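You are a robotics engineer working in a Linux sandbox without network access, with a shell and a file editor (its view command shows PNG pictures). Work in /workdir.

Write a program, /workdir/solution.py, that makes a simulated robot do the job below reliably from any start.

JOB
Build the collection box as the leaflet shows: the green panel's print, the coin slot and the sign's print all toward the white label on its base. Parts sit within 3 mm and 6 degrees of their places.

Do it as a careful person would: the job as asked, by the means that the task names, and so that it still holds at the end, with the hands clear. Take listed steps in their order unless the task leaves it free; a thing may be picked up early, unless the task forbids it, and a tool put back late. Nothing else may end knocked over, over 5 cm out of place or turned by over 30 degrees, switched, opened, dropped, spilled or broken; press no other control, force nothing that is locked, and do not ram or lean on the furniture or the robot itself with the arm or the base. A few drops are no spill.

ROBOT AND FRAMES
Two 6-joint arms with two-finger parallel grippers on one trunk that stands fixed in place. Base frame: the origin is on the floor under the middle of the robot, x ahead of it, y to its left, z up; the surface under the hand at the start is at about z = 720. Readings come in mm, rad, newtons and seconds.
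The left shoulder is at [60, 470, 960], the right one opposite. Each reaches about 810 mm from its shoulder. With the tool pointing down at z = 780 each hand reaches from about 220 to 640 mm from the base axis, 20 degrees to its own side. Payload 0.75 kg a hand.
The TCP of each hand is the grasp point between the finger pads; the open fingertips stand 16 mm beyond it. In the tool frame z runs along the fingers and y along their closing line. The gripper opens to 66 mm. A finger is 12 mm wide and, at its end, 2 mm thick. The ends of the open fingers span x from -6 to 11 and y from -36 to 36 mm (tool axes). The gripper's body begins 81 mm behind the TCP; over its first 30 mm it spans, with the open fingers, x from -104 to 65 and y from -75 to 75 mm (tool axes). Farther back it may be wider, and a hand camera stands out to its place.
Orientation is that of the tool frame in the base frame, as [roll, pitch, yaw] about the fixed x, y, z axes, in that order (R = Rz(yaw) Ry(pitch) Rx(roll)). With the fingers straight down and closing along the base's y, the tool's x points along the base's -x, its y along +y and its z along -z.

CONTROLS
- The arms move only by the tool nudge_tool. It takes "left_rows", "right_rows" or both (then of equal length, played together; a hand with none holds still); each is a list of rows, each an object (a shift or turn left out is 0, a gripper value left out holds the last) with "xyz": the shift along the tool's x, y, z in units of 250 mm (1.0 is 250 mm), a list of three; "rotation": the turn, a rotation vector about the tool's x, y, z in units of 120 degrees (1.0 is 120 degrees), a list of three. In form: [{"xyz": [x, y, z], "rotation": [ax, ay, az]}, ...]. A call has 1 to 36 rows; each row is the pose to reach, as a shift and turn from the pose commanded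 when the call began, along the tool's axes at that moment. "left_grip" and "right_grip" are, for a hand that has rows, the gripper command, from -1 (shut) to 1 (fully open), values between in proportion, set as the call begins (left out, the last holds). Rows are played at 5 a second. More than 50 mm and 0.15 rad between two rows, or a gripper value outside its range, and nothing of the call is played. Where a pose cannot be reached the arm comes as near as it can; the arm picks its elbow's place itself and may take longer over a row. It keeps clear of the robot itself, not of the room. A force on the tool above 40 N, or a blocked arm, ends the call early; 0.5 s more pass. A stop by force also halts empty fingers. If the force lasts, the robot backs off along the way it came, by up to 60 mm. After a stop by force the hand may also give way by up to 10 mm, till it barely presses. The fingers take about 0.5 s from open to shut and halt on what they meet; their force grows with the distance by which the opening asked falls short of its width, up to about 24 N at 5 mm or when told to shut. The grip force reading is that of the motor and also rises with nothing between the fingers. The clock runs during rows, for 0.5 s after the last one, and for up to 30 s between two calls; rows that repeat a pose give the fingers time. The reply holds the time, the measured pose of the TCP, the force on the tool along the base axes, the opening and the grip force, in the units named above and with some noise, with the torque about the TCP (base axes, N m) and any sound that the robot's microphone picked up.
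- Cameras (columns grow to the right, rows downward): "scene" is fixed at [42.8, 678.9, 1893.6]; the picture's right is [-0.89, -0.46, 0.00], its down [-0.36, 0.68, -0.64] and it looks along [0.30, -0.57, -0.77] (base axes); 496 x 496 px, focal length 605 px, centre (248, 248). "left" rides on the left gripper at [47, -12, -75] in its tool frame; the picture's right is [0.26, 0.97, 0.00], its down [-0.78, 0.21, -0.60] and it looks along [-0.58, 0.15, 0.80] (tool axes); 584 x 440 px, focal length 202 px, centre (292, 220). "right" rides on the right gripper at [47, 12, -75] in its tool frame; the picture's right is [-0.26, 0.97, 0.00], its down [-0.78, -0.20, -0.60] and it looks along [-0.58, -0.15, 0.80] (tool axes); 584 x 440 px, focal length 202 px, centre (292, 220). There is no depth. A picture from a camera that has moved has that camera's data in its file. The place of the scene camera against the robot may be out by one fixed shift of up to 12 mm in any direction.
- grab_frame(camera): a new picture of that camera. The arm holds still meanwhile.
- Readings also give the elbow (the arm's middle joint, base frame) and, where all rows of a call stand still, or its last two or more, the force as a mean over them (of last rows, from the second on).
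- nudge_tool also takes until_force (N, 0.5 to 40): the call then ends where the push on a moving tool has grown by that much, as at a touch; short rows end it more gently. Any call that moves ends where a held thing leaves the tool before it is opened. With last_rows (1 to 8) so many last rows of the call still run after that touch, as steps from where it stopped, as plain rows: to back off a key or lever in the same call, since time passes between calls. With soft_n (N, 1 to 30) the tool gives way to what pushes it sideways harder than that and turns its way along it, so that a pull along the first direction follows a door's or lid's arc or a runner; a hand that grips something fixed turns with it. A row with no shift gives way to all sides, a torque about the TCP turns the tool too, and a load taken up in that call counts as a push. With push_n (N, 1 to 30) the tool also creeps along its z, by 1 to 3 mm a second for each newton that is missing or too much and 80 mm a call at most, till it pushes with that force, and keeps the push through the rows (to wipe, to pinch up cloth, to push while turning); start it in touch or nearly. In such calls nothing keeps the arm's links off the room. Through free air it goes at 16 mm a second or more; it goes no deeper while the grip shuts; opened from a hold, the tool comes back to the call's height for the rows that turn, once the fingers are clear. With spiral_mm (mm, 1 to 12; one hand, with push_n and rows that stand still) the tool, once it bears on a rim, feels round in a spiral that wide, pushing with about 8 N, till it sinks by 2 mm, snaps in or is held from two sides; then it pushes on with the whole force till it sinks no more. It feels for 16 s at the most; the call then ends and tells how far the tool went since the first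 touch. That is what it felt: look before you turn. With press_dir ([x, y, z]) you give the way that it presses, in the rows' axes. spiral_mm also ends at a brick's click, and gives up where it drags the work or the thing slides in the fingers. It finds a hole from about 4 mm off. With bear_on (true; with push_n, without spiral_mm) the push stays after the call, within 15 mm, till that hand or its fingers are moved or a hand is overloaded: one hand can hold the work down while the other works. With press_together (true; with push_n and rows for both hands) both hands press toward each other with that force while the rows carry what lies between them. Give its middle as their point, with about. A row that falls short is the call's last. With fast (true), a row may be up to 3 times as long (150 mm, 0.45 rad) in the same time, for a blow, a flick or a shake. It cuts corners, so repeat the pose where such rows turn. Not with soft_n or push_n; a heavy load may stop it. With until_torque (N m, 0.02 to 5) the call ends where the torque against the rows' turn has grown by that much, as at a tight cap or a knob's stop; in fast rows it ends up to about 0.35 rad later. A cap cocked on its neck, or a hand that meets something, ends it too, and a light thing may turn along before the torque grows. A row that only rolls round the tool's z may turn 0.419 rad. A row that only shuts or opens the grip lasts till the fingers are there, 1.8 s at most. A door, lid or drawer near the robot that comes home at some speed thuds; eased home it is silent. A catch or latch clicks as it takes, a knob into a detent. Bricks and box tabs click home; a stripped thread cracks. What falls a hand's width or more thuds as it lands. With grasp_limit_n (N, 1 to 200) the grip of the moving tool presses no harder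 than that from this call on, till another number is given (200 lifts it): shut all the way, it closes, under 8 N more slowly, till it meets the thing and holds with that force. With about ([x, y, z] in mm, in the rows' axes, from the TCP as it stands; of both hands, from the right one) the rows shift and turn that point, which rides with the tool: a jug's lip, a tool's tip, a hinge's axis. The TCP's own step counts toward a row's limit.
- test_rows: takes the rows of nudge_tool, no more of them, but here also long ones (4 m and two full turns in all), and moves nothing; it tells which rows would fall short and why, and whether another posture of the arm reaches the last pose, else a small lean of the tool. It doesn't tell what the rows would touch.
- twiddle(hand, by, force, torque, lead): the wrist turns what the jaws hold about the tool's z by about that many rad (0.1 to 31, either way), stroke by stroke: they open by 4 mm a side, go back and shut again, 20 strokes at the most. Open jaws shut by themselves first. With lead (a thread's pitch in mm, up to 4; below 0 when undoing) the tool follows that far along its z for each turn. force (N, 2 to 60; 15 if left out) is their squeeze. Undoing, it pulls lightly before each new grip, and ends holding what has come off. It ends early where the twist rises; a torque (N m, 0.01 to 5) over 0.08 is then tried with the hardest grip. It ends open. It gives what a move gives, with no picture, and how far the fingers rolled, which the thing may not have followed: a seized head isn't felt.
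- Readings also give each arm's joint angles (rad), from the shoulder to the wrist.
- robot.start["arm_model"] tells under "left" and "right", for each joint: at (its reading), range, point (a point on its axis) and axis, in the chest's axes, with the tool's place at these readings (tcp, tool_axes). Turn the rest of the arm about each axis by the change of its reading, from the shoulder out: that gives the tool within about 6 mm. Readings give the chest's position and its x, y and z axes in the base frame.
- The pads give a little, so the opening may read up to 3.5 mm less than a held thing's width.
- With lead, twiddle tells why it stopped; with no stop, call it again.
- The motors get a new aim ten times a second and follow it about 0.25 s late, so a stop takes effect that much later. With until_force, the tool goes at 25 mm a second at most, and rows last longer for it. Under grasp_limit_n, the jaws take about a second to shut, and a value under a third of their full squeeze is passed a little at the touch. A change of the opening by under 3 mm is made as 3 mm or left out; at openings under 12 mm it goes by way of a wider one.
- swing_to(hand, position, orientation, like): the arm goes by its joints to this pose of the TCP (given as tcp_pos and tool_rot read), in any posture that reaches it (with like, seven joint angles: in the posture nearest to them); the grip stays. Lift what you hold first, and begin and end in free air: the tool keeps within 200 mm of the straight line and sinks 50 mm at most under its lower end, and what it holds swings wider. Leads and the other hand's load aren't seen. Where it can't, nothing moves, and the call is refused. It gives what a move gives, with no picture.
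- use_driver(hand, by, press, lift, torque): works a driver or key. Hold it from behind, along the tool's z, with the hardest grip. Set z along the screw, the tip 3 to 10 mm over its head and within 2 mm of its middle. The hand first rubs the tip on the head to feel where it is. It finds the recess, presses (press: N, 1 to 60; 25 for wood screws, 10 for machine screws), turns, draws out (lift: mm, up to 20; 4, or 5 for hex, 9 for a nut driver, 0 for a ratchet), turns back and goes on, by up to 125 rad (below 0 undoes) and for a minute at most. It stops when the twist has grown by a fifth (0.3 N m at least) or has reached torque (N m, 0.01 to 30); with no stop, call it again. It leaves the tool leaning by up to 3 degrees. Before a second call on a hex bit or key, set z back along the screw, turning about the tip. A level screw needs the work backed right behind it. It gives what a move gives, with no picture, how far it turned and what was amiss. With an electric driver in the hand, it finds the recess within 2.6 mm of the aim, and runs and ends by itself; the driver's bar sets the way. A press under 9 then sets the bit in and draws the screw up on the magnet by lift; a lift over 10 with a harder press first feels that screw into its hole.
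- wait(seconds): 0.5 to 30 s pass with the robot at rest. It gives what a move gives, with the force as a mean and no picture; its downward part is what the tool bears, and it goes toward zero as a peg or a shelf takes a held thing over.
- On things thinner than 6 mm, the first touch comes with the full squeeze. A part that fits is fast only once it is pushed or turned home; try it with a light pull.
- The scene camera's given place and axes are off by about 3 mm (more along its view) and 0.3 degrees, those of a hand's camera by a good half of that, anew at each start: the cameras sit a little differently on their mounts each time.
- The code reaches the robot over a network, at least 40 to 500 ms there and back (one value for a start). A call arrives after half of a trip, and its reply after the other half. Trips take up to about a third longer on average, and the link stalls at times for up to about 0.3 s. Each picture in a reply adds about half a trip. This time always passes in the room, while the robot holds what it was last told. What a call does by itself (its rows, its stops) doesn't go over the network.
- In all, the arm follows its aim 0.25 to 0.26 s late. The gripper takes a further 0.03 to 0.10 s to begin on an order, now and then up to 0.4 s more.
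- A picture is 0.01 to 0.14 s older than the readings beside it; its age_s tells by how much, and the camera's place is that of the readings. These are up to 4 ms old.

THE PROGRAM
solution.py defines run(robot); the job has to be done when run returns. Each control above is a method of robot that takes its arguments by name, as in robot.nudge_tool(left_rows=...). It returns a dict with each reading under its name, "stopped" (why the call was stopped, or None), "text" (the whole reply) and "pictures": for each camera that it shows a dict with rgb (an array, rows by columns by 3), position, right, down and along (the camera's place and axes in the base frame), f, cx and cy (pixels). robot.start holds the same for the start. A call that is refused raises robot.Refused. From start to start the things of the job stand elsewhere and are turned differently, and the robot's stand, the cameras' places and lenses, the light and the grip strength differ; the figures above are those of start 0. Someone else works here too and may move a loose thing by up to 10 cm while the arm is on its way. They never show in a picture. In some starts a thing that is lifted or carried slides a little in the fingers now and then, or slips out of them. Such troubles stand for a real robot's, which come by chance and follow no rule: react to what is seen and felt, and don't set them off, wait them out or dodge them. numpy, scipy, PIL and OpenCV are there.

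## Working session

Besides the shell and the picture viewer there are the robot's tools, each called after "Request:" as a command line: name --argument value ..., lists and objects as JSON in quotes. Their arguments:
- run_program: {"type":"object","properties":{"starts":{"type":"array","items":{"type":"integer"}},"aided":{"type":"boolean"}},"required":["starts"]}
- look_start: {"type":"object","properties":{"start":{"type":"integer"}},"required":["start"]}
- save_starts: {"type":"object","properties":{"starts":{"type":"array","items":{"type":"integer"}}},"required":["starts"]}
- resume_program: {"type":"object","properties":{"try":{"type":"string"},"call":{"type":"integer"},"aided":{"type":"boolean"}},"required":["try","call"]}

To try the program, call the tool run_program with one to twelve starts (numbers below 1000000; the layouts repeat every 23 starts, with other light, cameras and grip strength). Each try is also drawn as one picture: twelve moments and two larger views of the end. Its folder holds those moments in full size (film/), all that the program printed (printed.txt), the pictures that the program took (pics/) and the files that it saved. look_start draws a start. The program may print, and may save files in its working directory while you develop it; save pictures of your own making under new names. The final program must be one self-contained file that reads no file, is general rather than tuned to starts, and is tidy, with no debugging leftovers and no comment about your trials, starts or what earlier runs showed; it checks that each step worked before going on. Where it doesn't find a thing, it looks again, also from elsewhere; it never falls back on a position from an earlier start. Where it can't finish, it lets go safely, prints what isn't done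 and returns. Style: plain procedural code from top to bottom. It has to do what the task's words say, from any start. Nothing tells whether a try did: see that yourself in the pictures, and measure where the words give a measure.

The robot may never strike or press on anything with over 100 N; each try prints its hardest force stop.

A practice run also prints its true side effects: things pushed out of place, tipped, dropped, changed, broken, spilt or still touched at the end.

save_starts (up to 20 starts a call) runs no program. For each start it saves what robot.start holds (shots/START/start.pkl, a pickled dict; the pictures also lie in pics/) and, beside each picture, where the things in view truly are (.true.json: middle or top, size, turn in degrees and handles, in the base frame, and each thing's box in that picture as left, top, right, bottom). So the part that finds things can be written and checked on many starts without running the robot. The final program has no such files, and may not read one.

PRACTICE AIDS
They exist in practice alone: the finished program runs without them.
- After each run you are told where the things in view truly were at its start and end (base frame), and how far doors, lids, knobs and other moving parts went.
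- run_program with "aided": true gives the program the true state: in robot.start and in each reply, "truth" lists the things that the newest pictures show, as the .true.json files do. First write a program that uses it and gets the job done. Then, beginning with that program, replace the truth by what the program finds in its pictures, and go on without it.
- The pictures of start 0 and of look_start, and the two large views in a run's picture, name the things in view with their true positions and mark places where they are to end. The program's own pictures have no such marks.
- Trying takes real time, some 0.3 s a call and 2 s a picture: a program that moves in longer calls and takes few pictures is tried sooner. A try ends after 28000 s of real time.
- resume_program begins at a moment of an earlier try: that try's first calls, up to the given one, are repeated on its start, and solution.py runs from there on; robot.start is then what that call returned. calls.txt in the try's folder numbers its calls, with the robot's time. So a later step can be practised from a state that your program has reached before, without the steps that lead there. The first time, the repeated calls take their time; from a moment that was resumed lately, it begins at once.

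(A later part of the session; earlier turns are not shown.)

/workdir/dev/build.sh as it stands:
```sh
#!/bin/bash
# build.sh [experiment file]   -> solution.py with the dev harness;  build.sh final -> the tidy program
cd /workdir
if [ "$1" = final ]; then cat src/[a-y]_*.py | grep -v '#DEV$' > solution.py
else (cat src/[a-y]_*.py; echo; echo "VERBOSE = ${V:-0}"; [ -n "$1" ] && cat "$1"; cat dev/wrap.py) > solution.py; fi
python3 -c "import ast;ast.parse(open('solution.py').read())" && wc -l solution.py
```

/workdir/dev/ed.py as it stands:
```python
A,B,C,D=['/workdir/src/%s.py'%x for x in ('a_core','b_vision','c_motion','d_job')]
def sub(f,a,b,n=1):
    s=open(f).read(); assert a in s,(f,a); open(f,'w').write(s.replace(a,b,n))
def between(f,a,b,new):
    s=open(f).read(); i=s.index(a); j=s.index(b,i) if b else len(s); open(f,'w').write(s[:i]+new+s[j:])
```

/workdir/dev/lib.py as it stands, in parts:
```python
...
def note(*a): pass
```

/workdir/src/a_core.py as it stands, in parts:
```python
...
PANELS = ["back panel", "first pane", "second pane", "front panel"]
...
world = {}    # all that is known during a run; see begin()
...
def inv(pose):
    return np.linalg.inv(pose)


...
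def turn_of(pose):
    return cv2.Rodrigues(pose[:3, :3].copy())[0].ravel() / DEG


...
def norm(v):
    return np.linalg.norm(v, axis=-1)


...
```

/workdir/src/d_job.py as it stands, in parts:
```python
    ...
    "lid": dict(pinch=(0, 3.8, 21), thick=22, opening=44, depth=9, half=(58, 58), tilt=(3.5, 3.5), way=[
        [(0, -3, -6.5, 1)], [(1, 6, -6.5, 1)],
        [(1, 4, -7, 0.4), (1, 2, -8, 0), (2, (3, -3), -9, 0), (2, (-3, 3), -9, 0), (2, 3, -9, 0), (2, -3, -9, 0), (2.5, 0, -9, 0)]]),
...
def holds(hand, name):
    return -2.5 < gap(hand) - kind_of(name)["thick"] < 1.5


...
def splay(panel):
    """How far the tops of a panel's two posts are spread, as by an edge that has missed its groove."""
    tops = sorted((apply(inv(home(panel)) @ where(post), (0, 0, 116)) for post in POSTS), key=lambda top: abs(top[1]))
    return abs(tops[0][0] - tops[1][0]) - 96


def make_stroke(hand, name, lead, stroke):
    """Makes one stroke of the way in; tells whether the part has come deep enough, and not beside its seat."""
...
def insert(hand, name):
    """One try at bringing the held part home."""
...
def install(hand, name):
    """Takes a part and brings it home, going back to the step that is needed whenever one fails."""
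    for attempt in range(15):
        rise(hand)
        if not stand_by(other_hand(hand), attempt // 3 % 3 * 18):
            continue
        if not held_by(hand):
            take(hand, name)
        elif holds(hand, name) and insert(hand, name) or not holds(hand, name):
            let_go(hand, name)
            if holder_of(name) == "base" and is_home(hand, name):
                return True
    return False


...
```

```bash
cd /workdir && grep -n "(1, 2), -15\|for _ in range(2))" src/d_job.py; grep -h "stroke (0, -3, -6.5" runs/02[2-9]*/trace.txt | sed 's/.*A\[//; s/\].*//' | awk '{print $3}' | sort -n | tr '\n' ' '
```

```text
213:        [(0.5, (1, 2), -15, 0.2, -3.5), (0.5, (1, -1), -22, 0, 1), (0.5, 0, -28, 0), (0.5, 0, -40, 0)],
461:        if not any(holds(hand, name) and make_stroke(hand, name, lead, stroke) for _ in range(2)):
-8.6 -7.7 -7.5 -7.5 -7. -6.8 -6.8 -6.6 -6.6 -6.5 -6.5 -6.5 -6.4 -6.3 -6. -6. -6. -6. -6. -5.7 -5.6 -5.6 -5.5 -5.3 -5.3 -5.3 -5.2 -5.2 -5.1 -5. -4.9 -4.9 -4.9 -4.8 -4.7 -4.7 -4.7 -4.6 -4.5 -4.5 -4.4 -4.3 -4.3 -4.1 -4.1 -4. -4. -3.8 -3.7 -3.7 -3.5 -3.5 -3.4 -3.3 -3.1 -3. -2.8 -2.7 -2.4 -1.9 -1.9 -1.9 -1.9 -1.8 -1.5 -1.5 -1.5 -1.3 -1.3 -1.2 -1.1 -1. -1. -0.9 -0.9 -0.6 -0.5 -0.5 -0.5 -0.4 -0.3 -0.1 -0. 0. 0.3 0.8 1.2 1.3 1.7 
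```

```bash
cd /workdir && python3 - <<'E'
import sys; sys.path.insert(0,'dev')
from ed import *
sub(D,'''        [(0.5, (1, 2), -15, 0.2, -3.5), (0.5, (1, -1), -22, 0, 1), (0.5, 0, -28, 0), (0.5, 0, -40, 0)],
        [(0.5, 0, -95, 0), (2.5, 0, -100, 0)]]),''','''        [(0.5, 0, -18, 0), (0.5, 0, -40, 0)], [(0.5, 0, -95, 0), (2.5, 0, -100, 0)]]),''')
sub(D,'''        [(0, -3, -6.5, 1)], [(1, 6''','''        [(0.5, -3, -6.5, 1)], [(1, 6''')
sub(D,'''        if not any(holds(hand, name) and make_stroke(hand, name, lead, stroke) for _ in range(2)):
            return False
''','''        seat_in_fingers = world["pose"][name]
        if not make_stroke(hand, name, lead, stroke):
            swung = norm(turn_of(inv(seat_in_fingers) @ world["pose"][name])) > 3    # it has landed on a rim
            if swung or not holds(hand, name) or not make_stroke(hand, name, lead, stroke):
                return False
''')
sub(D,'for attempt in range(15):','for attempt in range(21):')
E
sed -n '/^def insert/,/^def is_home/p' src/d_job.py; for f in runs/02[2-9]*/trace.txt; do echo -n "$(echo $f | cut -d/ -f2 | sed 's/_start/:/') "; grep -h "stroke (0, -3, -6.5" $f | sed 's/.*A\[//; s/\].*//' | awk '{printf "%s ",$3}'; echo -n '| '; done
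```

```text
def insert(hand, name):
    """One try at bringing the held part home."""
    kind = kind_of(name)
    lead = np.sign(apply(inv(home(name)), shoulder(hand))[:2])
    inset = kind["way"][0][0][1]
    move(hand, [holding_at(name, poised(name, lead, inset, clear_height() - home(name)[2, 3] - kind["depth"], 1))])
    if not watch(hand, name):
        return False
    settle(hand, holding_at(name, poised(name, lead, inset, 9, 1)), 1.5, 10)
    if not watch(hand, name):
        return False
    settle(hand, holding_at(name, poised(name, lead, inset, 3, 1)), 0.9, 3)
    note("hover", lead, corners(name, lead))  #DEV
    for stroke in kind["way"]:
        seat_in_fingers = world["pose"][name]
        if not make_stroke(hand, name, lead, stroke):
            swung = norm(turn_of(inv(seat_in_fingers) @ world["pose"][name])) > 3    # it has landed on a rim
            if swung or not holds(hand, name) or not make_stroke(hand, name, lead, stroke):
                return False
    _, *last_step = kind["way"][-1][-1]
    move(hand, [holding_at(name, poised(name, lead, *last_step))], 3, touching=True)    # takes the push off
    return True


def is_home(hand, name):
022:104 -4.9 -6.8 | 022:204 -5.3 | 022:205 -4.4 -4.3 -6.5 | 022:217 -6. | 022:220 -5.6 | 022:221 | 022:222 -3.1 -4.9 -6.6 | 022:233 -2.4 -2.7 -4.7 -4.5 -2.8 -1.9 -6.4 -4.8 | 022:235 -5.2 -6. | 022:236 -4.1 -6.6 | 023:233 | 024:200 | 025:235 | 026:104 -6. | 026:221 | 026:233 -7.7 | 026:237 -8.6 | 026:238 -6.3 -3.5 -3.7 -4.7 -5.1 | 026:239 -3.7 -5.2 | 026:240 -6.5 | 026:241 -5. -5.3 -3.3 -7.5 | 026:242 | 026:244 -1.9 -3. -4.6 | 027:221 | 028:221 | 029:221 1.7 1.2 1.3 0.8 0. -0.5 -0. -0.4 -0.1 0.3 -1.1 -1. -1.2 -1.3 -1.5 -1. -0.5 -0.3 -0.9 -0.9 -0.6 -0.5 -1.3 -1.5 -1.8 -1.9 -1.5 -1.9 | 029:242 -4.9 -6. | 029:246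 -5.7 | 029:247 -5.3 -6.5 | 029:248 -4. -4.1 -6. | 029:249 -4. -6.8 | 029:251 -3.5 -4.7 -4.5 -4.3 -5.6 | 029:253 -7.5 | 029:255 | 029:257 -7. -3.4 -3.8 -5.5 | 
```

```bash
cd /workdir && python3 - <<'E'
import sys; sys.path.insert(0,'dev')
from ed import *
between(D,'''        seat_in_fingers =''','''    _, *last_step''','''        before = world["pose"][name]
        if not make_stroke(hand, name, lead, stroke):
            # A part that has swung on the rim of its seat starts afresh; otherwise the stroke is made once more.
            on_rim = stroke is not kind["way"][-1] and norm(turn_of(inv(before) @ world["pose"][name])) > 3
            if on_rim or not holds(hand, name) or not make_stroke(hand, name, lead, stroke):
                return False
''')
between(D,'''    if share < 0.6 or max(''','''        note("!nothome")''','''    limit = 3 if name in PANELS else 1.8    # the posts hide much of a panel
    if share < 0.6 or max(norm(miss[:2]), miss[2] / 2) > limit or name in PANELS and splay(name) > 2.7:
''')
E
dev/build.sh
```

```text
1344 solution.py
```

Request:
run_program --starts '[221,255,256,258,259,260,262,264,266,268,271,273]' --aided true

```text
start 221: the program ran to its end; ended at 1656 s after 797 calls; force stops 0; side effects: none; picture: runs/032_start221/film.png
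truly, at the start (base frame, mm): collection box base middle [511.0, -56.0, 732.0], turned -75.0 degrees; grooved post middle [351.0, -227.0, 784.0], turned 96.0 degrees; grooved post middle [357.0, -287.0, 784.0], turned -174.0 degrees; grooved post middle [363.0, -346.0, 784.0], turned 96.0 degrees; grooved post middle [369.0, -406.0, 784.0], turned 6.0 degrees; front panel middle [502.0, -301.0, 775.0], turned -80.0 degrees; side pane middle [523.0, -423.0, 775.0], turned -80.0 degrees; back panel middle [590.0, -285.0, 775.0], turned -80.0 degrees; side pane middle [608.0, -408.0, 775.0], turned -80.0 degrees; slotted lid middle [442.0, 145.0, 738.0], turned -109.0 degrees; egg-shaped sign middle [450.0, 310.0, 776.0], turned -68.0 degrees; post block middle [360.0, -317.0, 733.0], turned -84.0 degrees; panel block middle [555.0, -355.0, 730.0], turned -80.0 degrees; cross arm middle [540.0, -600.0, 771.0], turned 0.0 degrees; branch stand middle [540.0, -600.0, 759.0], turned -90.0 degrees; sign block middle [452.0, 311.0, 729.0], turned -68.0 degrees
truly, at the end (base frame, mm): collection box base middle [347.0, -249.0, 758.0], turned -37.0 degrees; grooved post middle [357.0, -316.0, 812.0], turned 53.0 degrees; grooved post middle [415.0, -239.0, 812.0], turned 143.0 degrees; grooved post middle [280.0, -258.0, 812.0], turned -37.0 degrees; grooved post middle [338.0, -181.0, 812.0], turned -127.0 degrees; front panel middle [491.0, -226.0, 736.0], turned -2.0 degrees; side pane middle [307.0, -218.0, 819.0], turned 53.0 degrees; back panel middle [378.0, -208.0, 819.0], turned -37.0 degrees; side pane middle [388.0, -279.0, 819.0], turned 53.0 degrees; slotted lid middle [442.0, 145.0, 738.0], turned -109.0 degrees; egg-shaped sign middle [450.0, 310.0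, 776.0], turned -68.0 degrees; post block middle [359.0, -317.0, 733.0], turned -85.0 degrees; sign block middle [452.0, 311.0, 729.0], turned -68.0 degrees; panel block middle [552.0, -355.0, 730.0], turned -80.0 degrees; cross arm middle [540.0, -600.0, 771.0], turned 0.0 degrees
Not done: front panel, lid, sign

start 255: the program ran to its end; ended at 717 s after 485 calls; force stops 0; side effects: none; picture: runs/032_start255/film.png
truly, at the start (base frame, mm): collection box base middle [543.0, -3.0, 732.0], turned -102.0 degrees; grooved post middle [400.0, -229.0, 784.0], turned 93.0 degrees; grooved post middle [403.0, -289.0, 784.0], turned -177.0 degrees; grooved post middle [405.0, -349.0, 784.0], turned 93.0 degrees; grooved post middle [408.0, -409.0, 784.0], turned 3.0 degrees; front panel middle [497.0, -252.0, 775.0], turned -81.0 degrees; side pane middle [517.0, -374.0, 775.0], turned -81.0 degrees; back panel middle [586.0, -237.0, 775.0], turned -81.0 degrees; side pane middle [602.0, -360.0, 775.0], turned -81.0 degrees; slotted lid middle [507.0, 191.0, 738.0], turned -117.0 degrees; egg-shaped sign middle [454.0, 365.0, 776.0], turned -78.0 degrees; post block middle [404.0, -319.0, 733.0], turned -87.0 degrees; panel block middle [550.0, -306.0, 730.0], turned -81.0 degrees; sign block middle [456.0, 365.0, 729.0], turned -78.0 degrees
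truly, at the end (base frame, mm): collection box base middle [367.0, -30.0, 732.0], turned -89.0 degrees; grooved post middle [416.0, -77.0, 786.0], turned 91.0 degrees; front panel middle [317.0, -30.0, 793.0], turned -89.0 degrees; back panel middle [418.0, -29.0, 793.0], turned -89.0 degrees; side pane middle [368.0, -80.0, 793.0], turned 1.0 degrees; slotted lid middle [367.0, -29.0, 854.0], turned -89.0 degrees; egg-shaped sign middle [371.0, -29.0, 909.0], turned -89.0 degrees; post block middle [404.0, -319.0, 733.0], turned -87.0 degrees; sign block middle [455.0, 365.0, 729.0], turned -78.0 degrees; panel block middle [549.0, -306.0, 730.0], turned -81.0 degrees; cross arm middle [540.0, -550.0, 771.0], turned 0.0 degrees; branch stand middle [540.0, -550.0, 759.0], turned -90.0 degrees; candelabrum stem middle [470.0, -635.0, 772.0], turned -90.0 degrees
The collection box is built.

start 256: the program ran to its end; ended at 807 s after 565 calls; force stops 0; side effects: none; picture: runs/032_start256/film.png
truly, at the start (base frame, mm): collection box base middle [450.0, -66.0, 732.0], turned -69.0 degrees; grooved post middle [359.0, -291.0, 784.0], turned 88.0 degrees; grooved post middle [357.0, -351.0, 784.0], turned 178.0 degrees; grooved post middle [355.0, -411.0, 784.0], turned 88.0 degrees; grooved post middle [353.0, -471.0, 784.0], turned -2.0 degrees; front panel middle [463.0, -269.0, 775.0], turned -97.0 degrees; side pane middle [449.0, -392.0, 775.0], turned -96.0 degrees; back panel middle [552.0, -279.0, 775.0], turned -97.0 degrees; side pane middle [534.0, -402.0, 775.0], turned -97.0 degrees; slotted lid middle [370.0, 130.0, 738.0], turned -71.0 degrees; egg-shaped sign middle [500.0, 319.0, 776.0], turned -79.0 degrees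; post block middle [356.0, -381.0, 733.0], turned -92.0 degrees; panel block middle [499.0, -335.0, 730.0], turned -97.0 degrees; cross arm middle [490.0, -600.0, 771.0], turned 0.0 degrees; branch stand middle [490.0, -600.0, 759.0], turned -90.0 degrees; candelabrum stem middle [420.0, -685.0, 772.0], turned -90.0 degrees
truly, at the end (base frame, mm): collection box base middle [357.0, -58.0, 732.0], turned -90.0 degrees; grooved post middle [309.0, -106.0, 786.0], turned 0.0 degrees; grooved post middle [405.0, -106.0, 786.0], turned 90.0 degrees; grooved post middle [309.0, -10.0, 786.0], turned -90.0 degrees; grooved post middle [405.0, -10.0, 786.0], turned -180.0 degrees; front panel middle [307.0, -57.0, 793.0], turned -90.0 degrees; side pane middle [357.0, -7.0, 793.0], turned 0.0 degrees; back panel middle [408.0, -58.0, 793.0], turned -90.0 degrees; side pane middle [357.0, -108.0, 793.0], turned 0.0 degrees; slotted lid middle [357.0, -57.0, 853.0], turned -90.0 degrees; egg-shaped sign middle [360.0, -57.0, 909.0], turned -90.0 degrees; post block middle [356.0, -380.0, 733.0], turned -92.0 degrees; panel block middle [497.0, -335.0, 730.0], turned -96.0 degrees; sign block middle [499.0, 319.0, 729.0], turned -79.0 degrees; cross arm middle [490.0, -600.0, 771.0], turned 0.0 degrees; branch stand middle [490.0, -600.0, 759.0], turned -90.0 degrees
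The collection box is built.

start 258: the program ran to its end; ended at 905 s after 532 calls; force stops 0; side effects: none; picture: runs/032_start258/film.png
truly, at the start (base frame, mm): collection box base middle [449.0, -89.0, 732.0], turned -104.0 degrees; grooved post middle [323.0, -239.0, 784.0], turned 107.0 degrees; grooved post middle [341.0, -297.0, 784.0], turned -163.0 degrees; grooved post middle [358.0, -354.0, 784.0], turned 107.0 degrees; grooved post middle [376.0, -411.0, 784.0], turned 17.0 degrees; front panel middle [481.0, -311.0, 775.0], turned -90.0 degrees; side pane middle [482.0, -435.0, 775.0], turned -90.0 degrees; back panel middle [571.0, -310.0, 775.0], turned -90.0 degrees; side pane middle [568.0, -434.0, 775.0], turned -90.0 degrees; slotted lid middle [459.0, 133.0, 738.0], turned -114.0 degrees; egg-shaped sign middle [514.0, 317.0, 776.0], turned -50.0 degrees; post block middle [349.0, -325.0, 733.0], turned -73.0 degrees; panel block middle [524.0, -372.0, 730.0], turned -90.0 degrees; cross arm middle [490.0, -600.0, 771.0], turned 0.0 degrees; branch stand middle [490.0, -600.0, 759.0], turned -90.0 degrees; candelabrum stem middle [420.0, -685.0, 772.0], turned -90.0 degrees
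truly, at the end (base frame, mm): collection box base middle [350.0, -55.0, 732.0], turned -89.0 degrees; grooved post middle [304.0, -104.0, 786.0], turned 1.0 degrees; grooved post middle [400.0, -102.0, 786.0], turned 91.0 degrees; grooved post middle [302.0, -8.0, 786.0], turned -89.0 degrees; grooved post middle [398.0, -6.0, 786.0], turned -179.0 degrees; front panel middle [300.0, -56.0, 793.0], turned -89.0 degrees; side pane middle [349.0, -4.0, 793.0], turned 1.0 degrees; back panel middle [401.0, -54.0, 793.0], turned -89.0 degrees; side pane middle [351.0, -105.0, 793.0], turned 1.0 degrees; slotted lid middle [350.0, -54.0, 854.0], turned -89.0 degrees; egg-shaped sign middle [354.0, -54.0, 909.0], turned -89.0 degrees; post block middle [349.0, -326.0, 733.0], turned -72.0 degrees; sign block middle [514.0, 318.0, 729.0], turned -50.0 degrees; panel block middle [521.0, -373.0, 730.0], turned -89.0 degrees; cross arm middle [490.0, -600.0, 771.0], turned 0.0 degrees; branch stand middle [490.0, -600.0, 759.0], turned -90.0 degrees
The collection box is built.

start 259: the program ran to its end; ended at 872 s after 567 calls; force stops 0; side effects: none; picture: runs/032_start259/film.png
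truly, at the start (base frame, mm): collection box base middle [493.0, -11.0, 732.0], turned -110.0 degrees; grooved post middle [385.0, -235.0, 784.0], turned 112.0 degrees; grooved post middle [408.0, -291.0, 784.0], turned -158.0 degrees; grooved post middle [430.0, -346.0, 784.0], turned 112.0 degrees; grooved post middle [453.0, -402.0, 784.0], turned 22.0 degrees; front panel middle [528.0, -269.0, 775.0], turned -89.0 degrees; side pane middle [529.0, -393.0, 775.0], turned -89.0 degrees; back panel middle [618.0, -268.0, 775.0], turned -89.0 degrees; side pane middle [615.0, -392.0, 775.0], turned -89.0 degrees; slotted lid middle [514.0, 193.0, 738.0], turned -90.0 degrees; egg-shaped sign middle [407.0, 369.0, 776.0], turned -65.0 degrees; dried flower palm middle [470.0, 821.0, 775.0], turned -90.0 degrees; post block middle [419.0, -319.0, 733.0], turned -68.0 degrees; dried flower palm middle [570.0, 821.0, 775.0], turned -90.0 degrees; panel block middle [571.0, -331.0, 730.0], turned -89.0 degrees; sign block middle [410.0, 370.0, 729.0], turned -65.0 degrees
truly, at the end (base frame, mm): collection box base middle [368.0, -28.0, 732.0], turned -91.0 degrees; grooved post middle [320.0, -75.0, 786.0], turned -1.0 degrees; grooved post middle [416.0, -77.0, 786.0], turned 89.0 degrees; front panel middle [318.0, -27.0, 793.0], turned -91.0 degrees; back panel middle [419.0, -29.0, 793.0], turned -91.0 degrees; side pane middle [367.0, -79.0, 793.0], turned -1.0 degrees; slotted lid middle [368.0, -28.0, 853.0], turned -91.0 degrees; egg-shaped sign middle [372.0, -28.0, 909.0], turned -91.0 degrees; post block middle [412.0, -323.0, 733.0], turned -67.0 degrees; sign block middle [412.0, 370.0, 729.0], turned -66.0 degrees; panel block middle [569.0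, -331.0, 730.0], turned -90.0 degrees; cross arm middle [540.0, -550.0, 771.0], turned 0.0 degrees; branch stand middle [540.0, -550.0, 759.0], turned -90.0 degrees; candelabrum stem middle [470.0, -635.0, 772.0], turned -90.0 degrees
The collection box is built.

start 260: the program ran to its end; ended at 1010 s after 636 calls; force stops 0; side effects: none; picture: runs/032_start260/film.png
truly, at the start (base frame, mm): collection box base middle [520.0, -35.0, 732.0], turned -117.0 degrees; grooved post middle [418.0, -280.0, 784.0], turned 98.0 degrees; grooved post middle [426.0, -339.0, 784.0], turned -172.0 degrees; grooved post middle [435.0, -399.0, 784.0], turned 98.0 degrees; grooved post middle [443.0, -458.0, 784.0], turned 8.0 degrees; front panel middle [529.0, -240.0, 775.0], turned -91.0 degrees; side pane middle [527.0, -364.0, 775.0], turned -91.0 degrees; back panel middle [619.0, -242.0, 775.0], turned -91.0 degrees; side pane middle [613.0, -366.0, 775.0], turned -91.0 degrees; slotted lid middle [520.0, 163.0, 738.0], turned -92.0 degrees; egg-shaped sign middle [574.0, 326.0, 776.0], turned -77.0 degrees; post block middle [430.0, -369.0, 733.0], turned -82.0 degrees; panel block middle [571.0, -303.0, 730.0], turned -91.0 degrees; cross arm middle [540.0, -600.0, 771.0], turned 0.0 degrees; branch stand middle [540.0, -600.0, 759.0], turned -90.0 degrees; rooster cart leaflet middle [771.0, -270.0, 853.0], turned 90.0 degrees
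truly, at the end (base frame, mm): collection box base middle [357.0, -35.0, 732.0], turned -96.0 degrees; grooved post middle [304.0, -78.0, 786.0], turned -6.0 degrees; grooved post middle [400.0, -88.0, 786.0], turned 84.0 degrees; grooved post middle [314.0, 18.0, 786.0], turned -96.0 degrees; front panel middle [307.0, -30.0, 793.0], turned -96.0 degrees; side pane middle [352.0, -86.0, 793.0], turned -6.0 degrees; slotted lid middle [357.0, -35.0, 854.0], turned -96.0 degrees; egg-shaped sign middle [361.0, -35.0, 909.0], turned -96.0 degrees; post block middle [424.0, -371.0, 733.0], turned -83.0 degrees; panel block middle [566.0, -304.0, 730.0], turned -91.0 degrees; sign block middle [577.0, 327.0, 729.0], turned -77.0 degrees; cross arm middle [540.0, -600.0, 771.0], turned 0.0 degrees
The collection box is built.

start 262: the program ran to its end; ended at 1780 s after 855 calls; force stops 0; side effects: none; picture: runs/032_start262/film.png
truly, at the start (base frame, mm): collection box base middle [506.0, -67.0, 732.0], turned -120.0 degrees; grooved post middle [408.0, -222.0, 784.0], turned 84.0 degrees; grooved post middle [402.0, -282.0, 784.0], turned 174.0 degrees; grooved post middle [397.0, -342.0, 784.0], turned 84.0 degrees; grooved post middle [391.0, -401.0, 784.0], turned -6.0 degrees; front panel middle [496.0, -335.0, 775.0], turned -90.0 degrees; side pane middle [496.0, -459.0, 775.0], turned -90.0 degrees; back panel middle [586.0, -335.0, 775.0], turned -90.0 degrees; side pane middle [582.0, -459.0, 775.0], turned -90.0 degrees; slotted lid middle [395.0, 119.0, 738.0], turned -91.0 degrees; egg-shaped sign middle [422.0, 307.0, 776.0], turned -116.0 degrees; post block middle [399.0, -312.0, 733.0], turned -96.0 degrees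; panel block middle [539.0, -397.0, 730.0], turned -90.0 degrees; cross arm middle [540.0, -600.0, 771.0], turned 0.0 degrees
truly, at the end (base frame, mm): collection box base middle [361.0, -65.0, 732.0], turned -101.0 degrees; grooved post middle [305.0, -104.0, 786.0], turned -10.0 degrees; grooved post middle [400.0, -122.0, 786.0], turned 79.0 degrees; grooved post middle [323.0, -9.0, 786.0], turned -101.0 degrees; grooved post middle [417.0, -27.0, 786.0], turned 169.0 degrees; front panel middle [311.0, -57.0, 793.0], turned -100.0 degrees; side pane middle [370.0, -15.0, 793.0], turned -11.0 degrees; back panel middle [411.0, -75.0, 793.0], turned -101.0 degrees; side pane middle [351.0, -115.0, 793.0], turned -11.0 degrees; slotted lid middle [574.0, -55.0, 739.0], turned -111.0 degrees; egg-shaped sign middle [422.0, 307.0, 776.0], turned -116.0 degrees; sign block middle [424.0, 305.0, 729.0], turned -116.0 degrees; post block middle [399.0, -311.0, 733.0], turned -96.0 degrees; panel block middle [534.0, -397.0, 730.0], turned -91.0 degrees; cross arm middle [540.0, -600.0, 771.0], turned 0.0 degrees
Not done: lid, sign

start 264: the program ran to its end; ended at 1090 s after 638 calls; force stops 0; side effects: none; picture: runs/032_start264/film.png
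truly, at the start (base frame, mm): collection box base middle [411.0, -66.0, 732.0], turned -106.0 degrees; grooved post middle [361.0, -297.0, 784.0], turned 91.0 degrees; grooved post middle [362.0, -357.0, 784.0], turned -179.0 degrees; grooved post middle [363.0, -417.0, 784.0], turned 91.0 degrees; grooved post middle [363.0, -477.0, 784.0], turned 1.0 degrees; front panel middle [452.0, -297.0, 775.0], turned -77.0 degrees; side pane middle [481.0, -417.0, 775.0], turned -77.0 degrees; back panel middle [539.0, -276.0, 775.0], turned -77.0 degrees; side pane middle [564.0, -398.0, 775.0], turned -77.0 degrees; slotted lid middle [493.0, 122.0, 738.0], turned -79.0 degrees; egg-shaped sign middle [468.0, 308.0, 776.0], turned -79.0 degrees; post block middle [362.0, -387.0, 733.0], turned -89.0 degrees; cross arm middle [490.0, -600.0, 771.0], turned 0.0 degrees; panel block middle [508.0, -347.0, 730.0], turned -77.0 degrees; branch stand middle [490.0, -600.0, 759.0], turned -90.0 degrees; candelabrum stem middle [420.0, -685.0, 772.0], turned -90.0 degrees
truly, at the end (base frame, mm): collection box base middle [363.0, -60.0, 732.0], turned -91.0 degrees; grooved post middle [314.0, -107.0, 786.0], turned -2.0 degrees; grooved post middle [410.0, -109.0, 786.0], turned 89.0 degrees; grooved post middle [316.0, -10.0, 786.0], turned -92.0 degrees; grooved post middle [413.0, -13.0, 786.0], turned 179.0 degrees; front panel middle [313.0, -59.0, 793.0], turned -91.0 degrees; side pane middle [365.0, -9.0, 793.0], turned -1.0 degrees; back panel middle [414.0, -62.0, 793.0], turned -91.0 degrees; side pane middle [362.0, -110.0, 793.0], turned -2.0 degrees; slotted lid middle [364.0, -60.0, 853.0], turned -91.0 degrees; egg-shaped sign middle [368.0, -60.0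, 909.0], turned -91.0 degrees; post block middle [361.0, -387.0, 733.0], turned -89.0 degrees; sign block middle [468.0, 309.0, 729.0], turned -79.0 degrees; panel block middle [508.0, -347.0, 730.0], turned -76.0 degrees; cross arm middle [490.0, -600.0, 771.0], turned 0.0 degrees; branch stand middle [490.0, -600.0, 759.0], turned -90.0 degrees
The collection box is built.

start 266: the program ran to its end; ended at 1169 s after 621 calls; force stops 0; side effects: none; picture: runs/032_start266/film.png
truly, at the start (base frame, mm): collection box base middle [492.0, -35.0, 732.0], turned -91.0 degrees; grooved post middle [360.0, -235.0, 784.0], turned 105.0 degrees; grooved post middle [376.0, -293.0, 784.0], turned -165.0 degrees; grooved post middle [392.0, -351.0, 784.0], turned 105.0 degrees; grooved post middle [408.0, -408.0, 784.0], turned 15.0 degrees; front panel middle [515.0, -234.0, 775.0], turned -94.0 degrees; side pane middle [507.0, -357.0, 775.0], turned -94.0 degrees; back panel middle [605.0, -239.0, 775.0], turned -94.0 degrees; side pane middle [593.0, -363.0, 775.0], turned -94.0 degrees; slotted lid middle [431.0, 177.0, 738.0], turned -122.0 degrees; egg-shaped sign middle [404.0, 337.0, 776.0], turned -106.0 degrees; post block middle [384.0, -322.0, 733.0], turned -75.0 degrees; panel block middle [554.0, -298.0, 730.0], turned -94.0 degrees; cross arm middle [540.0, -550.0, 771.0], turned 0.0 degrees; sign block middle [406.0, 336.0, 729.0], turned -106.0 degrees; branch stand middle [540.0, -550.0, 759.0], turned -90.0 degrees
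truly, at the end (base frame, mm): collection box base middle [362.0, -40.0, 732.0], turned -93.0 degrees; grooved post middle [312.0, -86.0, 786.0], turned -3.0 degrees; grooved post middle [408.0, -91.0, 786.0], turned 88.0 degrees; grooved post middle [317.0, 10.0, 786.0], turned -93.0 degrees; front panel middle [312.0, -38.0, 793.0], turned -93.0 degrees; side pane middle [364.0, 10.0, 793.0], turned -2.0 degrees; back panel middle [413.0, -42.0, 793.0], turned -92.0 degrees; side pane middle [359.0, -91.0, 793.0], turned -2.0 degrees; slotted lid middle [362.0, -40.0, 854.0], turned -92.0 degrees; egg-shaped sign middle [365.0, -40.0, 909.0], turned -92.0 degrees; post block middle [384.0, -322.0, 733.0], turned -76.0 degrees; sign block middle [406.0, 336.0, 729.0], turned -106.0 degrees; panel block middle [553.0, -298.0, 730.0], turned -94.0 degrees; cross arm middle [540.0, -550.0, 771.0], turned 0.0 degrees; branch stand middle [540.0, -550.0, 759.0], turned -90.0 degrees; candelabrum stem middle [470.0, -635.0, 772.0], turned -90.0 degrees
The collection box is built.

start 268: the program ran to its end; ended at 960 s after 617 calls; force stops 0; side effects: none; picture: runs/032_start268/film.png
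truly, at the start (base frame, mm): collection box base middle [474.0, -19.0, 732.0], turned -61.0 degrees; grooved post middle [450.0, -247.0, 784.0], turned 82.0 degrees; grooved post middle [442.0, -306.0, 784.0], turned 172.0 degrees; grooved post middle [433.0, -365.0, 784.0], turned 82.0 degrees; grooved post middle [424.0, -425.0, 784.0], turned -8.0 degrees; front panel middle [529.0, -257.0, 775.0], turned -89.0 degrees; side pane middle [530.0, -381.0, 775.0], turned -89.0 degrees; back panel middle [619.0, -256.0, 775.0], turned -89.0 degrees; side pane middle [616.0, -380.0, 775.0], turned -89.0 degrees; slotted lid middle [489.0, 200.0, 738.0], turned -79.0 degrees; egg-shaped sign middle [523.0, 345.0, 776.0], turned -76.0 degrees; post block middle [437.0, -336.0, 733.0], turned -98.0 degrees; panel block middle [573.0, -318.0, 730.0], turned -89.0 degrees; cross arm middle [540.0, -550.0, 771.0], turned 0.0 degrees; branch stand middle [540.0, -550.0, 759.0], turned -90.0 degrees; candelabrum stem middle [470.0, -635.0, 772.0], turned -90.0 degrees
truly, at the end (base frame, mm): collection box base middle [360.0, -37.0, 732.0], turned -84.0 degrees; grooved post middle [318.0, -89.0, 786.0], turned 6.0 degrees; grooved post middle [413.0, -80.0, 786.0], turned 96.0 degrees; grooved post middle [403.0, 16.0, 786.0], turned -174.0 degrees; front panel middle [310.0, -41.0, 793.0], turned -84.0 degrees; back panel middle [411.0, -31.0, 793.0], turned -84.0 degrees; side pane middle [365.0, -87.0, 793.0], turned 6.0 degrees; slotted lid middle [359.0, -36.0, 854.0], turned -84.0 degrees; egg-shaped sign middle [363.0, -36.0, 909.0], turned -84.0 degrees; post block middle [434.0, -336.0, 733.0], turned -100.0 degrees; sign block middle [525.0, 345.0, 729.0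], turned -76.0 degrees; panel block middle [570.0, -319.0, 730.0], turned -89.0 degrees; cross arm middle [540.0, -550.0, 771.0], turned 0.0 degrees; branch stand middle [540.0, -550.0, 759.0], turned -90.0 degrees; candelabrum stem middle [470.0, -635.0, 772.0], turned -90.0 degrees
The collection box is built.

start 271: the program ran to its end; ended at 895 s after 608 calls; force stops 0; side effects: none; picture: runs/032_start271/film.png
truly, at the start (base frame, mm): collection box base middle [508.0, -15.0, 732.0], turned -65.0 degrees; grooved post middle [429.0, -206.0, 784.0], turned 96.0 degrees; grooved post middle [435.0, -265.0, 784.0], turned -174.0 degrees; grooved post middle [442.0, -325.0, 784.0], turned 96.0 degrees; grooved post middle [448.0, -385.0, 784.0], turned 6.0 degrees; front panel middle [529.0, -257.0, 775.0], turned -90.0 degrees; side pane middle [528.0, -381.0, 775.0], turned -90.0 degrees; back panel middle [619.0, -257.0, 775.0], turned -90.0 degrees; side pane middle [614.0, -381.0, 775.0], turned -90.0 degrees; slotted lid middle [450.0, 189.0, 738.0], turned -85.0 degrees; egg-shaped sign middle [426.0, 360.0, 776.0], turned -94.0 degrees; post block middle [438.0, -295.0, 733.0], turned -84.0 degrees; panel block middle [572.0, -319.0, 730.0], turned -90.0 degrees; cross arm middle [540.0, -550.0, 771.0], turned 0.0 degrees; branch stand middle [540.0, -550.0, 759.0], turned -90.0 degrees
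truly, at the end (base frame, mm): collection box base middle [367.0, -39.0, 732.0], turned -88.0 degrees; grooved post middle [321.0, -89.0, 786.0], turned 2.0 degrees; grooved post middle [417.0, -86.0, 786.0], turned 92.0 degrees; grooved post middle [317.0, 7.0, 786.0], turned -88.0 degrees; grooved post middle [413.0, 10.0, 786.0], turned -178.0 degrees; front panel middle [316.0, -41.0, 793.0], turned -88.0 degrees; side pane middle [365.0, 11.0, 793.0], turned 2.0 degrees; back panel middle [417.0, -38.0, 793.0], turned -88.0 degrees; side pane middle [368.0, -90.0, 793.0], turned 2.0 degrees; slotted lid middle [366.0, -39.0, 853.0], turned -88.0 degrees; egg-shaped sign middle [370.0, -39.0, 909.0], turned -87.0 degrees; post block middle [436.0, -297.0, 733.0], turned -82.0 degrees; sign block middle [427.0, 360.0, 729.0], turned -94.0 degrees; panel block middle [569.0, -319.0, 730.0], turned -90.0 degrees; cross arm middle [540.0, -550.0, 771.0], turned 0.0 degrees; branch stand middle [540.0, -550.0, 759.0], turned -90.0 degrees
The collection box is built.

start 273: the program ran to its end; ended at 765 s after 543 calls; force stops 0; side effects: none; picture: runs/032_start273/film.png
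truly, at the start (base frame, mm): collection box base middle [453.0, -20.0, 732.0], turned -94.0 degrees; grooved post middle [320.0, -259.0, 784.0], turned 81.0 degrees; grooved post middle [311.0, -318.0, 784.0], turned 171.0 degrees; grooved post middle [302.0, -377.0, 784.0], turned 81.0 degrees; grooved post middle [293.0, -436.0, 784.0], turned -9.0 degrees; front panel middle [447.0, -289.0, 775.0], turned -84.0 degrees; side pane middle [459.0, -412.0, 775.0], turned -84.0 degrees; back panel middle [536.0, -280.0, 775.0], turned -84.0 degrees; side pane middle [545.0, -404.0, 775.0], turned -84.0 degrees; slotted lid middle [436.0, 155.0, 738.0], turned -98.0 degrees; egg-shaped sign middle [529.0, 312.0, 776.0], turned -114.0 degrees; panel block middle [496.0, -346.0, 730.0], turned -84.0 degrees; post block middle [306.0, -348.0, 733.0], turned -99.0 degrees; cross arm middle [490.0, -600.0, 771.0], turned 0.0 degrees; branch stand middle [490.0, -600.0, 759.0], turned -90.0 degrees; rooster cart leaflet middle [721.0, -270.0, 853.0], turned 90.0 degrees
truly, at the end (base frame, mm): collection box base middle [358.0, -39.0, 732.0], turned -91.0 degrees; grooved post middle [310.0, -87.0, 786.0], turned -1.0 degrees; grooved post middle [406.0, -88.0, 786.0], turned 89.0 degrees; grooved post middle [311.0, 9.0, 786.0], turned -91.0 degrees; grooved post middle [407.0, 8.0, 786.0], turned 179.0 degrees; front panel middle [308.0, -39.0, 793.0], turned -91.0 degrees; side pane middle [358.0, 11.0, 793.0], turned 0.0 degrees; back panel middle [409.0, -40.0, 793.0], turned -91.0 degrees; side pane middle [357.0, -90.0, 793.0], turned -1.0 degrees; slotted lid middle [357.0, -39.0, 854.0], turned -91.0 degrees; egg-shaped sign middle [361.0, -39.0, 909.0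], turned -90.0 degrees; post block middle [302.0, -348.0, 733.0], turned -99.0 degrees; panel block middle [491.0, -347.0, 730.0], turned -84.0 degrees; sign block middle [528.0, 312.0, 729.0], turned -115.0 degrees; cross arm middle [490.0, -600.0, 771.0], turned 0.0 degrees; branch stand middle [490.0, -600.0, 759.0], turned -90.0 degrees
The collection box is built.
```

```bash
cd /workdir && ls runs | tail -1 && python3 dev/sm.py $(ls runs | tail -1 | cut -c1-3) | cut -c1-1300
```

```text
032_start273
032_start221 drag-r | p1@28 h.. | p2@70 h.. | p3@107 h.. | p4@141 h.. | back@178 h.. !slid 3/1@208 h...... | first@237 h.... | second@282 h.... pr0.87 | front@329 h... h... h. !slid 0/6@400. h... !unseen 1.80@423 !unseen 1.80@426 h... !slid 16/5@451 !unseen 1.80@451 !unseen 1.90@454 !slid 14/1@461 h.. h... !slid 8/22@501. !splay 8.1@501 !slid 4/1@507 h.. h.. !unseen 1.80@551 h. !slid 8/4@571.. !unseen 1.90@587 !unseen 1.90@598 h.. !unseen 1.90@632 h !unseen 1.90@650. !unseen 1.90@659 h. !unseen 2.10@680 NO-base@683 NO-base@687 NO-base@689 NO-base@691 NO-base@693 NO-base@695 NO-base@697 NO-base@699 NO-base@701 NO-base@703 NO-base@705 NO-base@707 NO-base@709 NO-base@711 NO-base@714 NO-base@716 NO-base@718 NO-base@720 NO-base@722 NO-base@724 NO-base@726 NO-base@728 NO-base@730 NO-base@732 NO-base@734 NO-base@736 NO-base@738 NO-base@741 NO-base@743 NO-base@745 NO-base@747 NO-base@749 NO-base@751 NO-base@753 NO-base@755 NO-base@757 NO-base@759 NO-base@761 NO-base@763 NO-base@765 NO-base@768 NO-base@770 NO-base@772 NO-base@774 NO-base@776 NO-base@778 NO-base@780 NO-base@782 NO-base@784 NO-base@786 NO-base@788 NO-base@790 {793 stopped in row 21 (right hand): the force on the tool changed by as much } END@797
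032_start255 NO-panelblock@6 drag-l | p1@38 h.. | p2@80 h.. | p3@122 h.. | p4@160 h.. | back@194 h.... | first@238 h.. h.... | second@305 h.... pr0.89 | front@350 h.... | lid@395 h... pr0.26 | sign@442 !slid 3/1@458 h... END@485
032_start256 NO-signblock@3 NO-panelblock@8 NO-panelblock@10 drag-r | p1@34 h... | p2@78 h.. | p3@122 h.. | p4@167 h.. | back@207 h..... | first@255 !slid 8/1@275 h.... | second@303 h.... pr0.86 | front@349 h.... | lid@389 !slid 4/1@407 h.. h... pr0.26 | sign@453 h... h... !nothome@517 | sign@521 h... END@565
032_start258 NO-signblock@3 drag-r drag-r | p1@36 h.. | p2@79 h.. | p3@122 h.. | p4@163 h.. | back@195 h.... | first@241 h.... h...... | second@318 h.... pr0.88 | front@367 h.... | lid@408 h... pr0.26 | sign@448 h... !nothome@485 | sign@486 h... END@532
032_start259 drag-l | p1@33 h.. | p2@75 h.. | p3@117 h.. | p4@159 h.. | back@194 h.... | first@241 h.... | second@290 h.... pr0.89 | front@341 h... !splay 6.2@378.. | lid@393 h... pr0.26 | sign@434 h... !nothome@472 | sign@473 h... !nothome@518 | sign@519 h... END@567
032_start260 NO-lid@3 NO-signblock@3 NO-postblock@8 NO-panelblock@8 drag-r | p1@36 h.. | p2@77 h.. | p3@118 h.. | p4@159 h.. | back@193 h.... | first@237 h.... | second@279 h.... pr0.86 | front@329 h.... | lid@374 h... pr0.22 | sign@423 h... !nothome@467 | sign@468 h.... h.... h.... h... !nothome@587 | sign@588 h... END@636
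032_start262 drag-r | p1@30 h.. | p2@71 h.. | p3@112 h.. | p4@156 h.. | back@196 h.... | first@243 h.... | second@289 h... !splay 4.3@327.. pr0.92 | front@343 h.... | lid@389 | lid@396 NO-lid@398 refound-lid@401 | lid@403 {417 stopped in row 9 (left hand): the held thing left the tool; the commanded} !unseen 0.00@419 !lost 0.00@419 | lid@422 refound-lid@425 | lid@426 !slid 9/2@447 h.. h.. !unseen 21.30@485 !unseen 21.30@489 h..... h.... h !slid 3/19@566. h !unseen 24.20@585 !nothome@591 | lid@594 NO-base@596 NO-base@599 NO-base@601 NO-base@603 NO-base@605 NO-base@607 NO-base@609 NO-base@611 NO-base@613 NO-base@615 NO-base@617 NO-base@619 NO-base@621 | lid@623 NO-base@625 NO-base@628 NO-base@630 NO-base@632 NO-base@634 NO-base@636 NO-base@638 NO-base@640 NO-base@642 NO-base@644 NO-base@646 NO-base@648 NO-base@650 | lid@652 NO-base@654 NO-base@657 NO-base@659 NO-base@661 NO-base@663 NO-base@665 NO-base@667 NO-base@669 NO-base@671 NO-base@673 NO-base@675 NO-base@677 NO-base@679 | lid@681 NO-base@683 NO-base@686 NO-base@688 NO-base@690 NO-base@692 NO-base@694 NO-base@696 NO-base@698 NO-base@700 NO-base@702 NO-base@704 NO-base@706 NO-base@708 | lid@710 NO-base@712 NO-base@715 NO-base@717 NO-base@719 NO-base@721 NO-base@723 NO-base@725 NO-base@727 NO-base@729 NO-base@731 NO-base@733 NO
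032_start264 drag-r | p1@35 h.. | p2@75 h.. | p3@120 h.. | p4@159 h.. | back@193 h.... | first@238 h.... | second@280 h.... pr0.93 | front@329 h.... | lid@372 h... pr0.22 | sign@417 h.... !nothome@457 | sign@458 h... !nothome@502 | sign@503 h... !nothome@545 | sign@549 h... !nothome@591 | sign@592 h... END@638
032_start266 NO-panelblock@6 drag-r NO-base@21 NO-base@25 refound-base@27 drag-r | p1@55 h.. | p2@99 h.. | p3@139 h.. | p4@180 h.. | back@214 h... h..... | first@285 h.. h.... | second@355 h.... pr0.85 | front@401 h.. h.. h..... | lid@485 h.... pr0.27 | sign@532 h... !nothome@571 | sign@572 h... END@621
032_start268 NO-signblock@3 NO-postblock@8 NO-panelblock@8 drag-r | p1@38 h... | p2@84 h.. | p3@125 h.. | p4@174 h.. | back@213 h.... | first@263 h.... | second@311 h.... pr0.92 | front@360 h.... !slid 2/6@404. | lid@413 h... h... pr0.27 | sign@487 h... !nothome@525 | sign@526 h... !nothome@572 | sign@573 h... END@617
032_start271 NO-signblock@3 NO-postblock@8 NO-panelblock@8 drag-r | p1@39 h.. | p2@81 h.. | p3@122 h.. | p4@167 h.. | back@205 h.... | first@255 h.... | second@299 h.... pr0.90 | front@347 h.... | lid@391 h... pr0.25 | sign@436 h... !nothome@472 | sign@473 h... !nothome@519 | sign@520 h... !nothome@560 | sign@564 h... END@608
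032_start273 NO-signblock@3 drag-r | p1@34 h.. | p2@75 h.. | p3@112 !slid 5/1@130 h.. | p4@150 h.. | back@184 h.... !nothome@224 | back@225 h.... | first@268 h.... | second@310 h.... pr0.91 | front@360 !slid 5/1@374 h..... | lid@405 h.... pr0.27 | sign@455 h... !nothome@494 | sign@495 h... END@543
```

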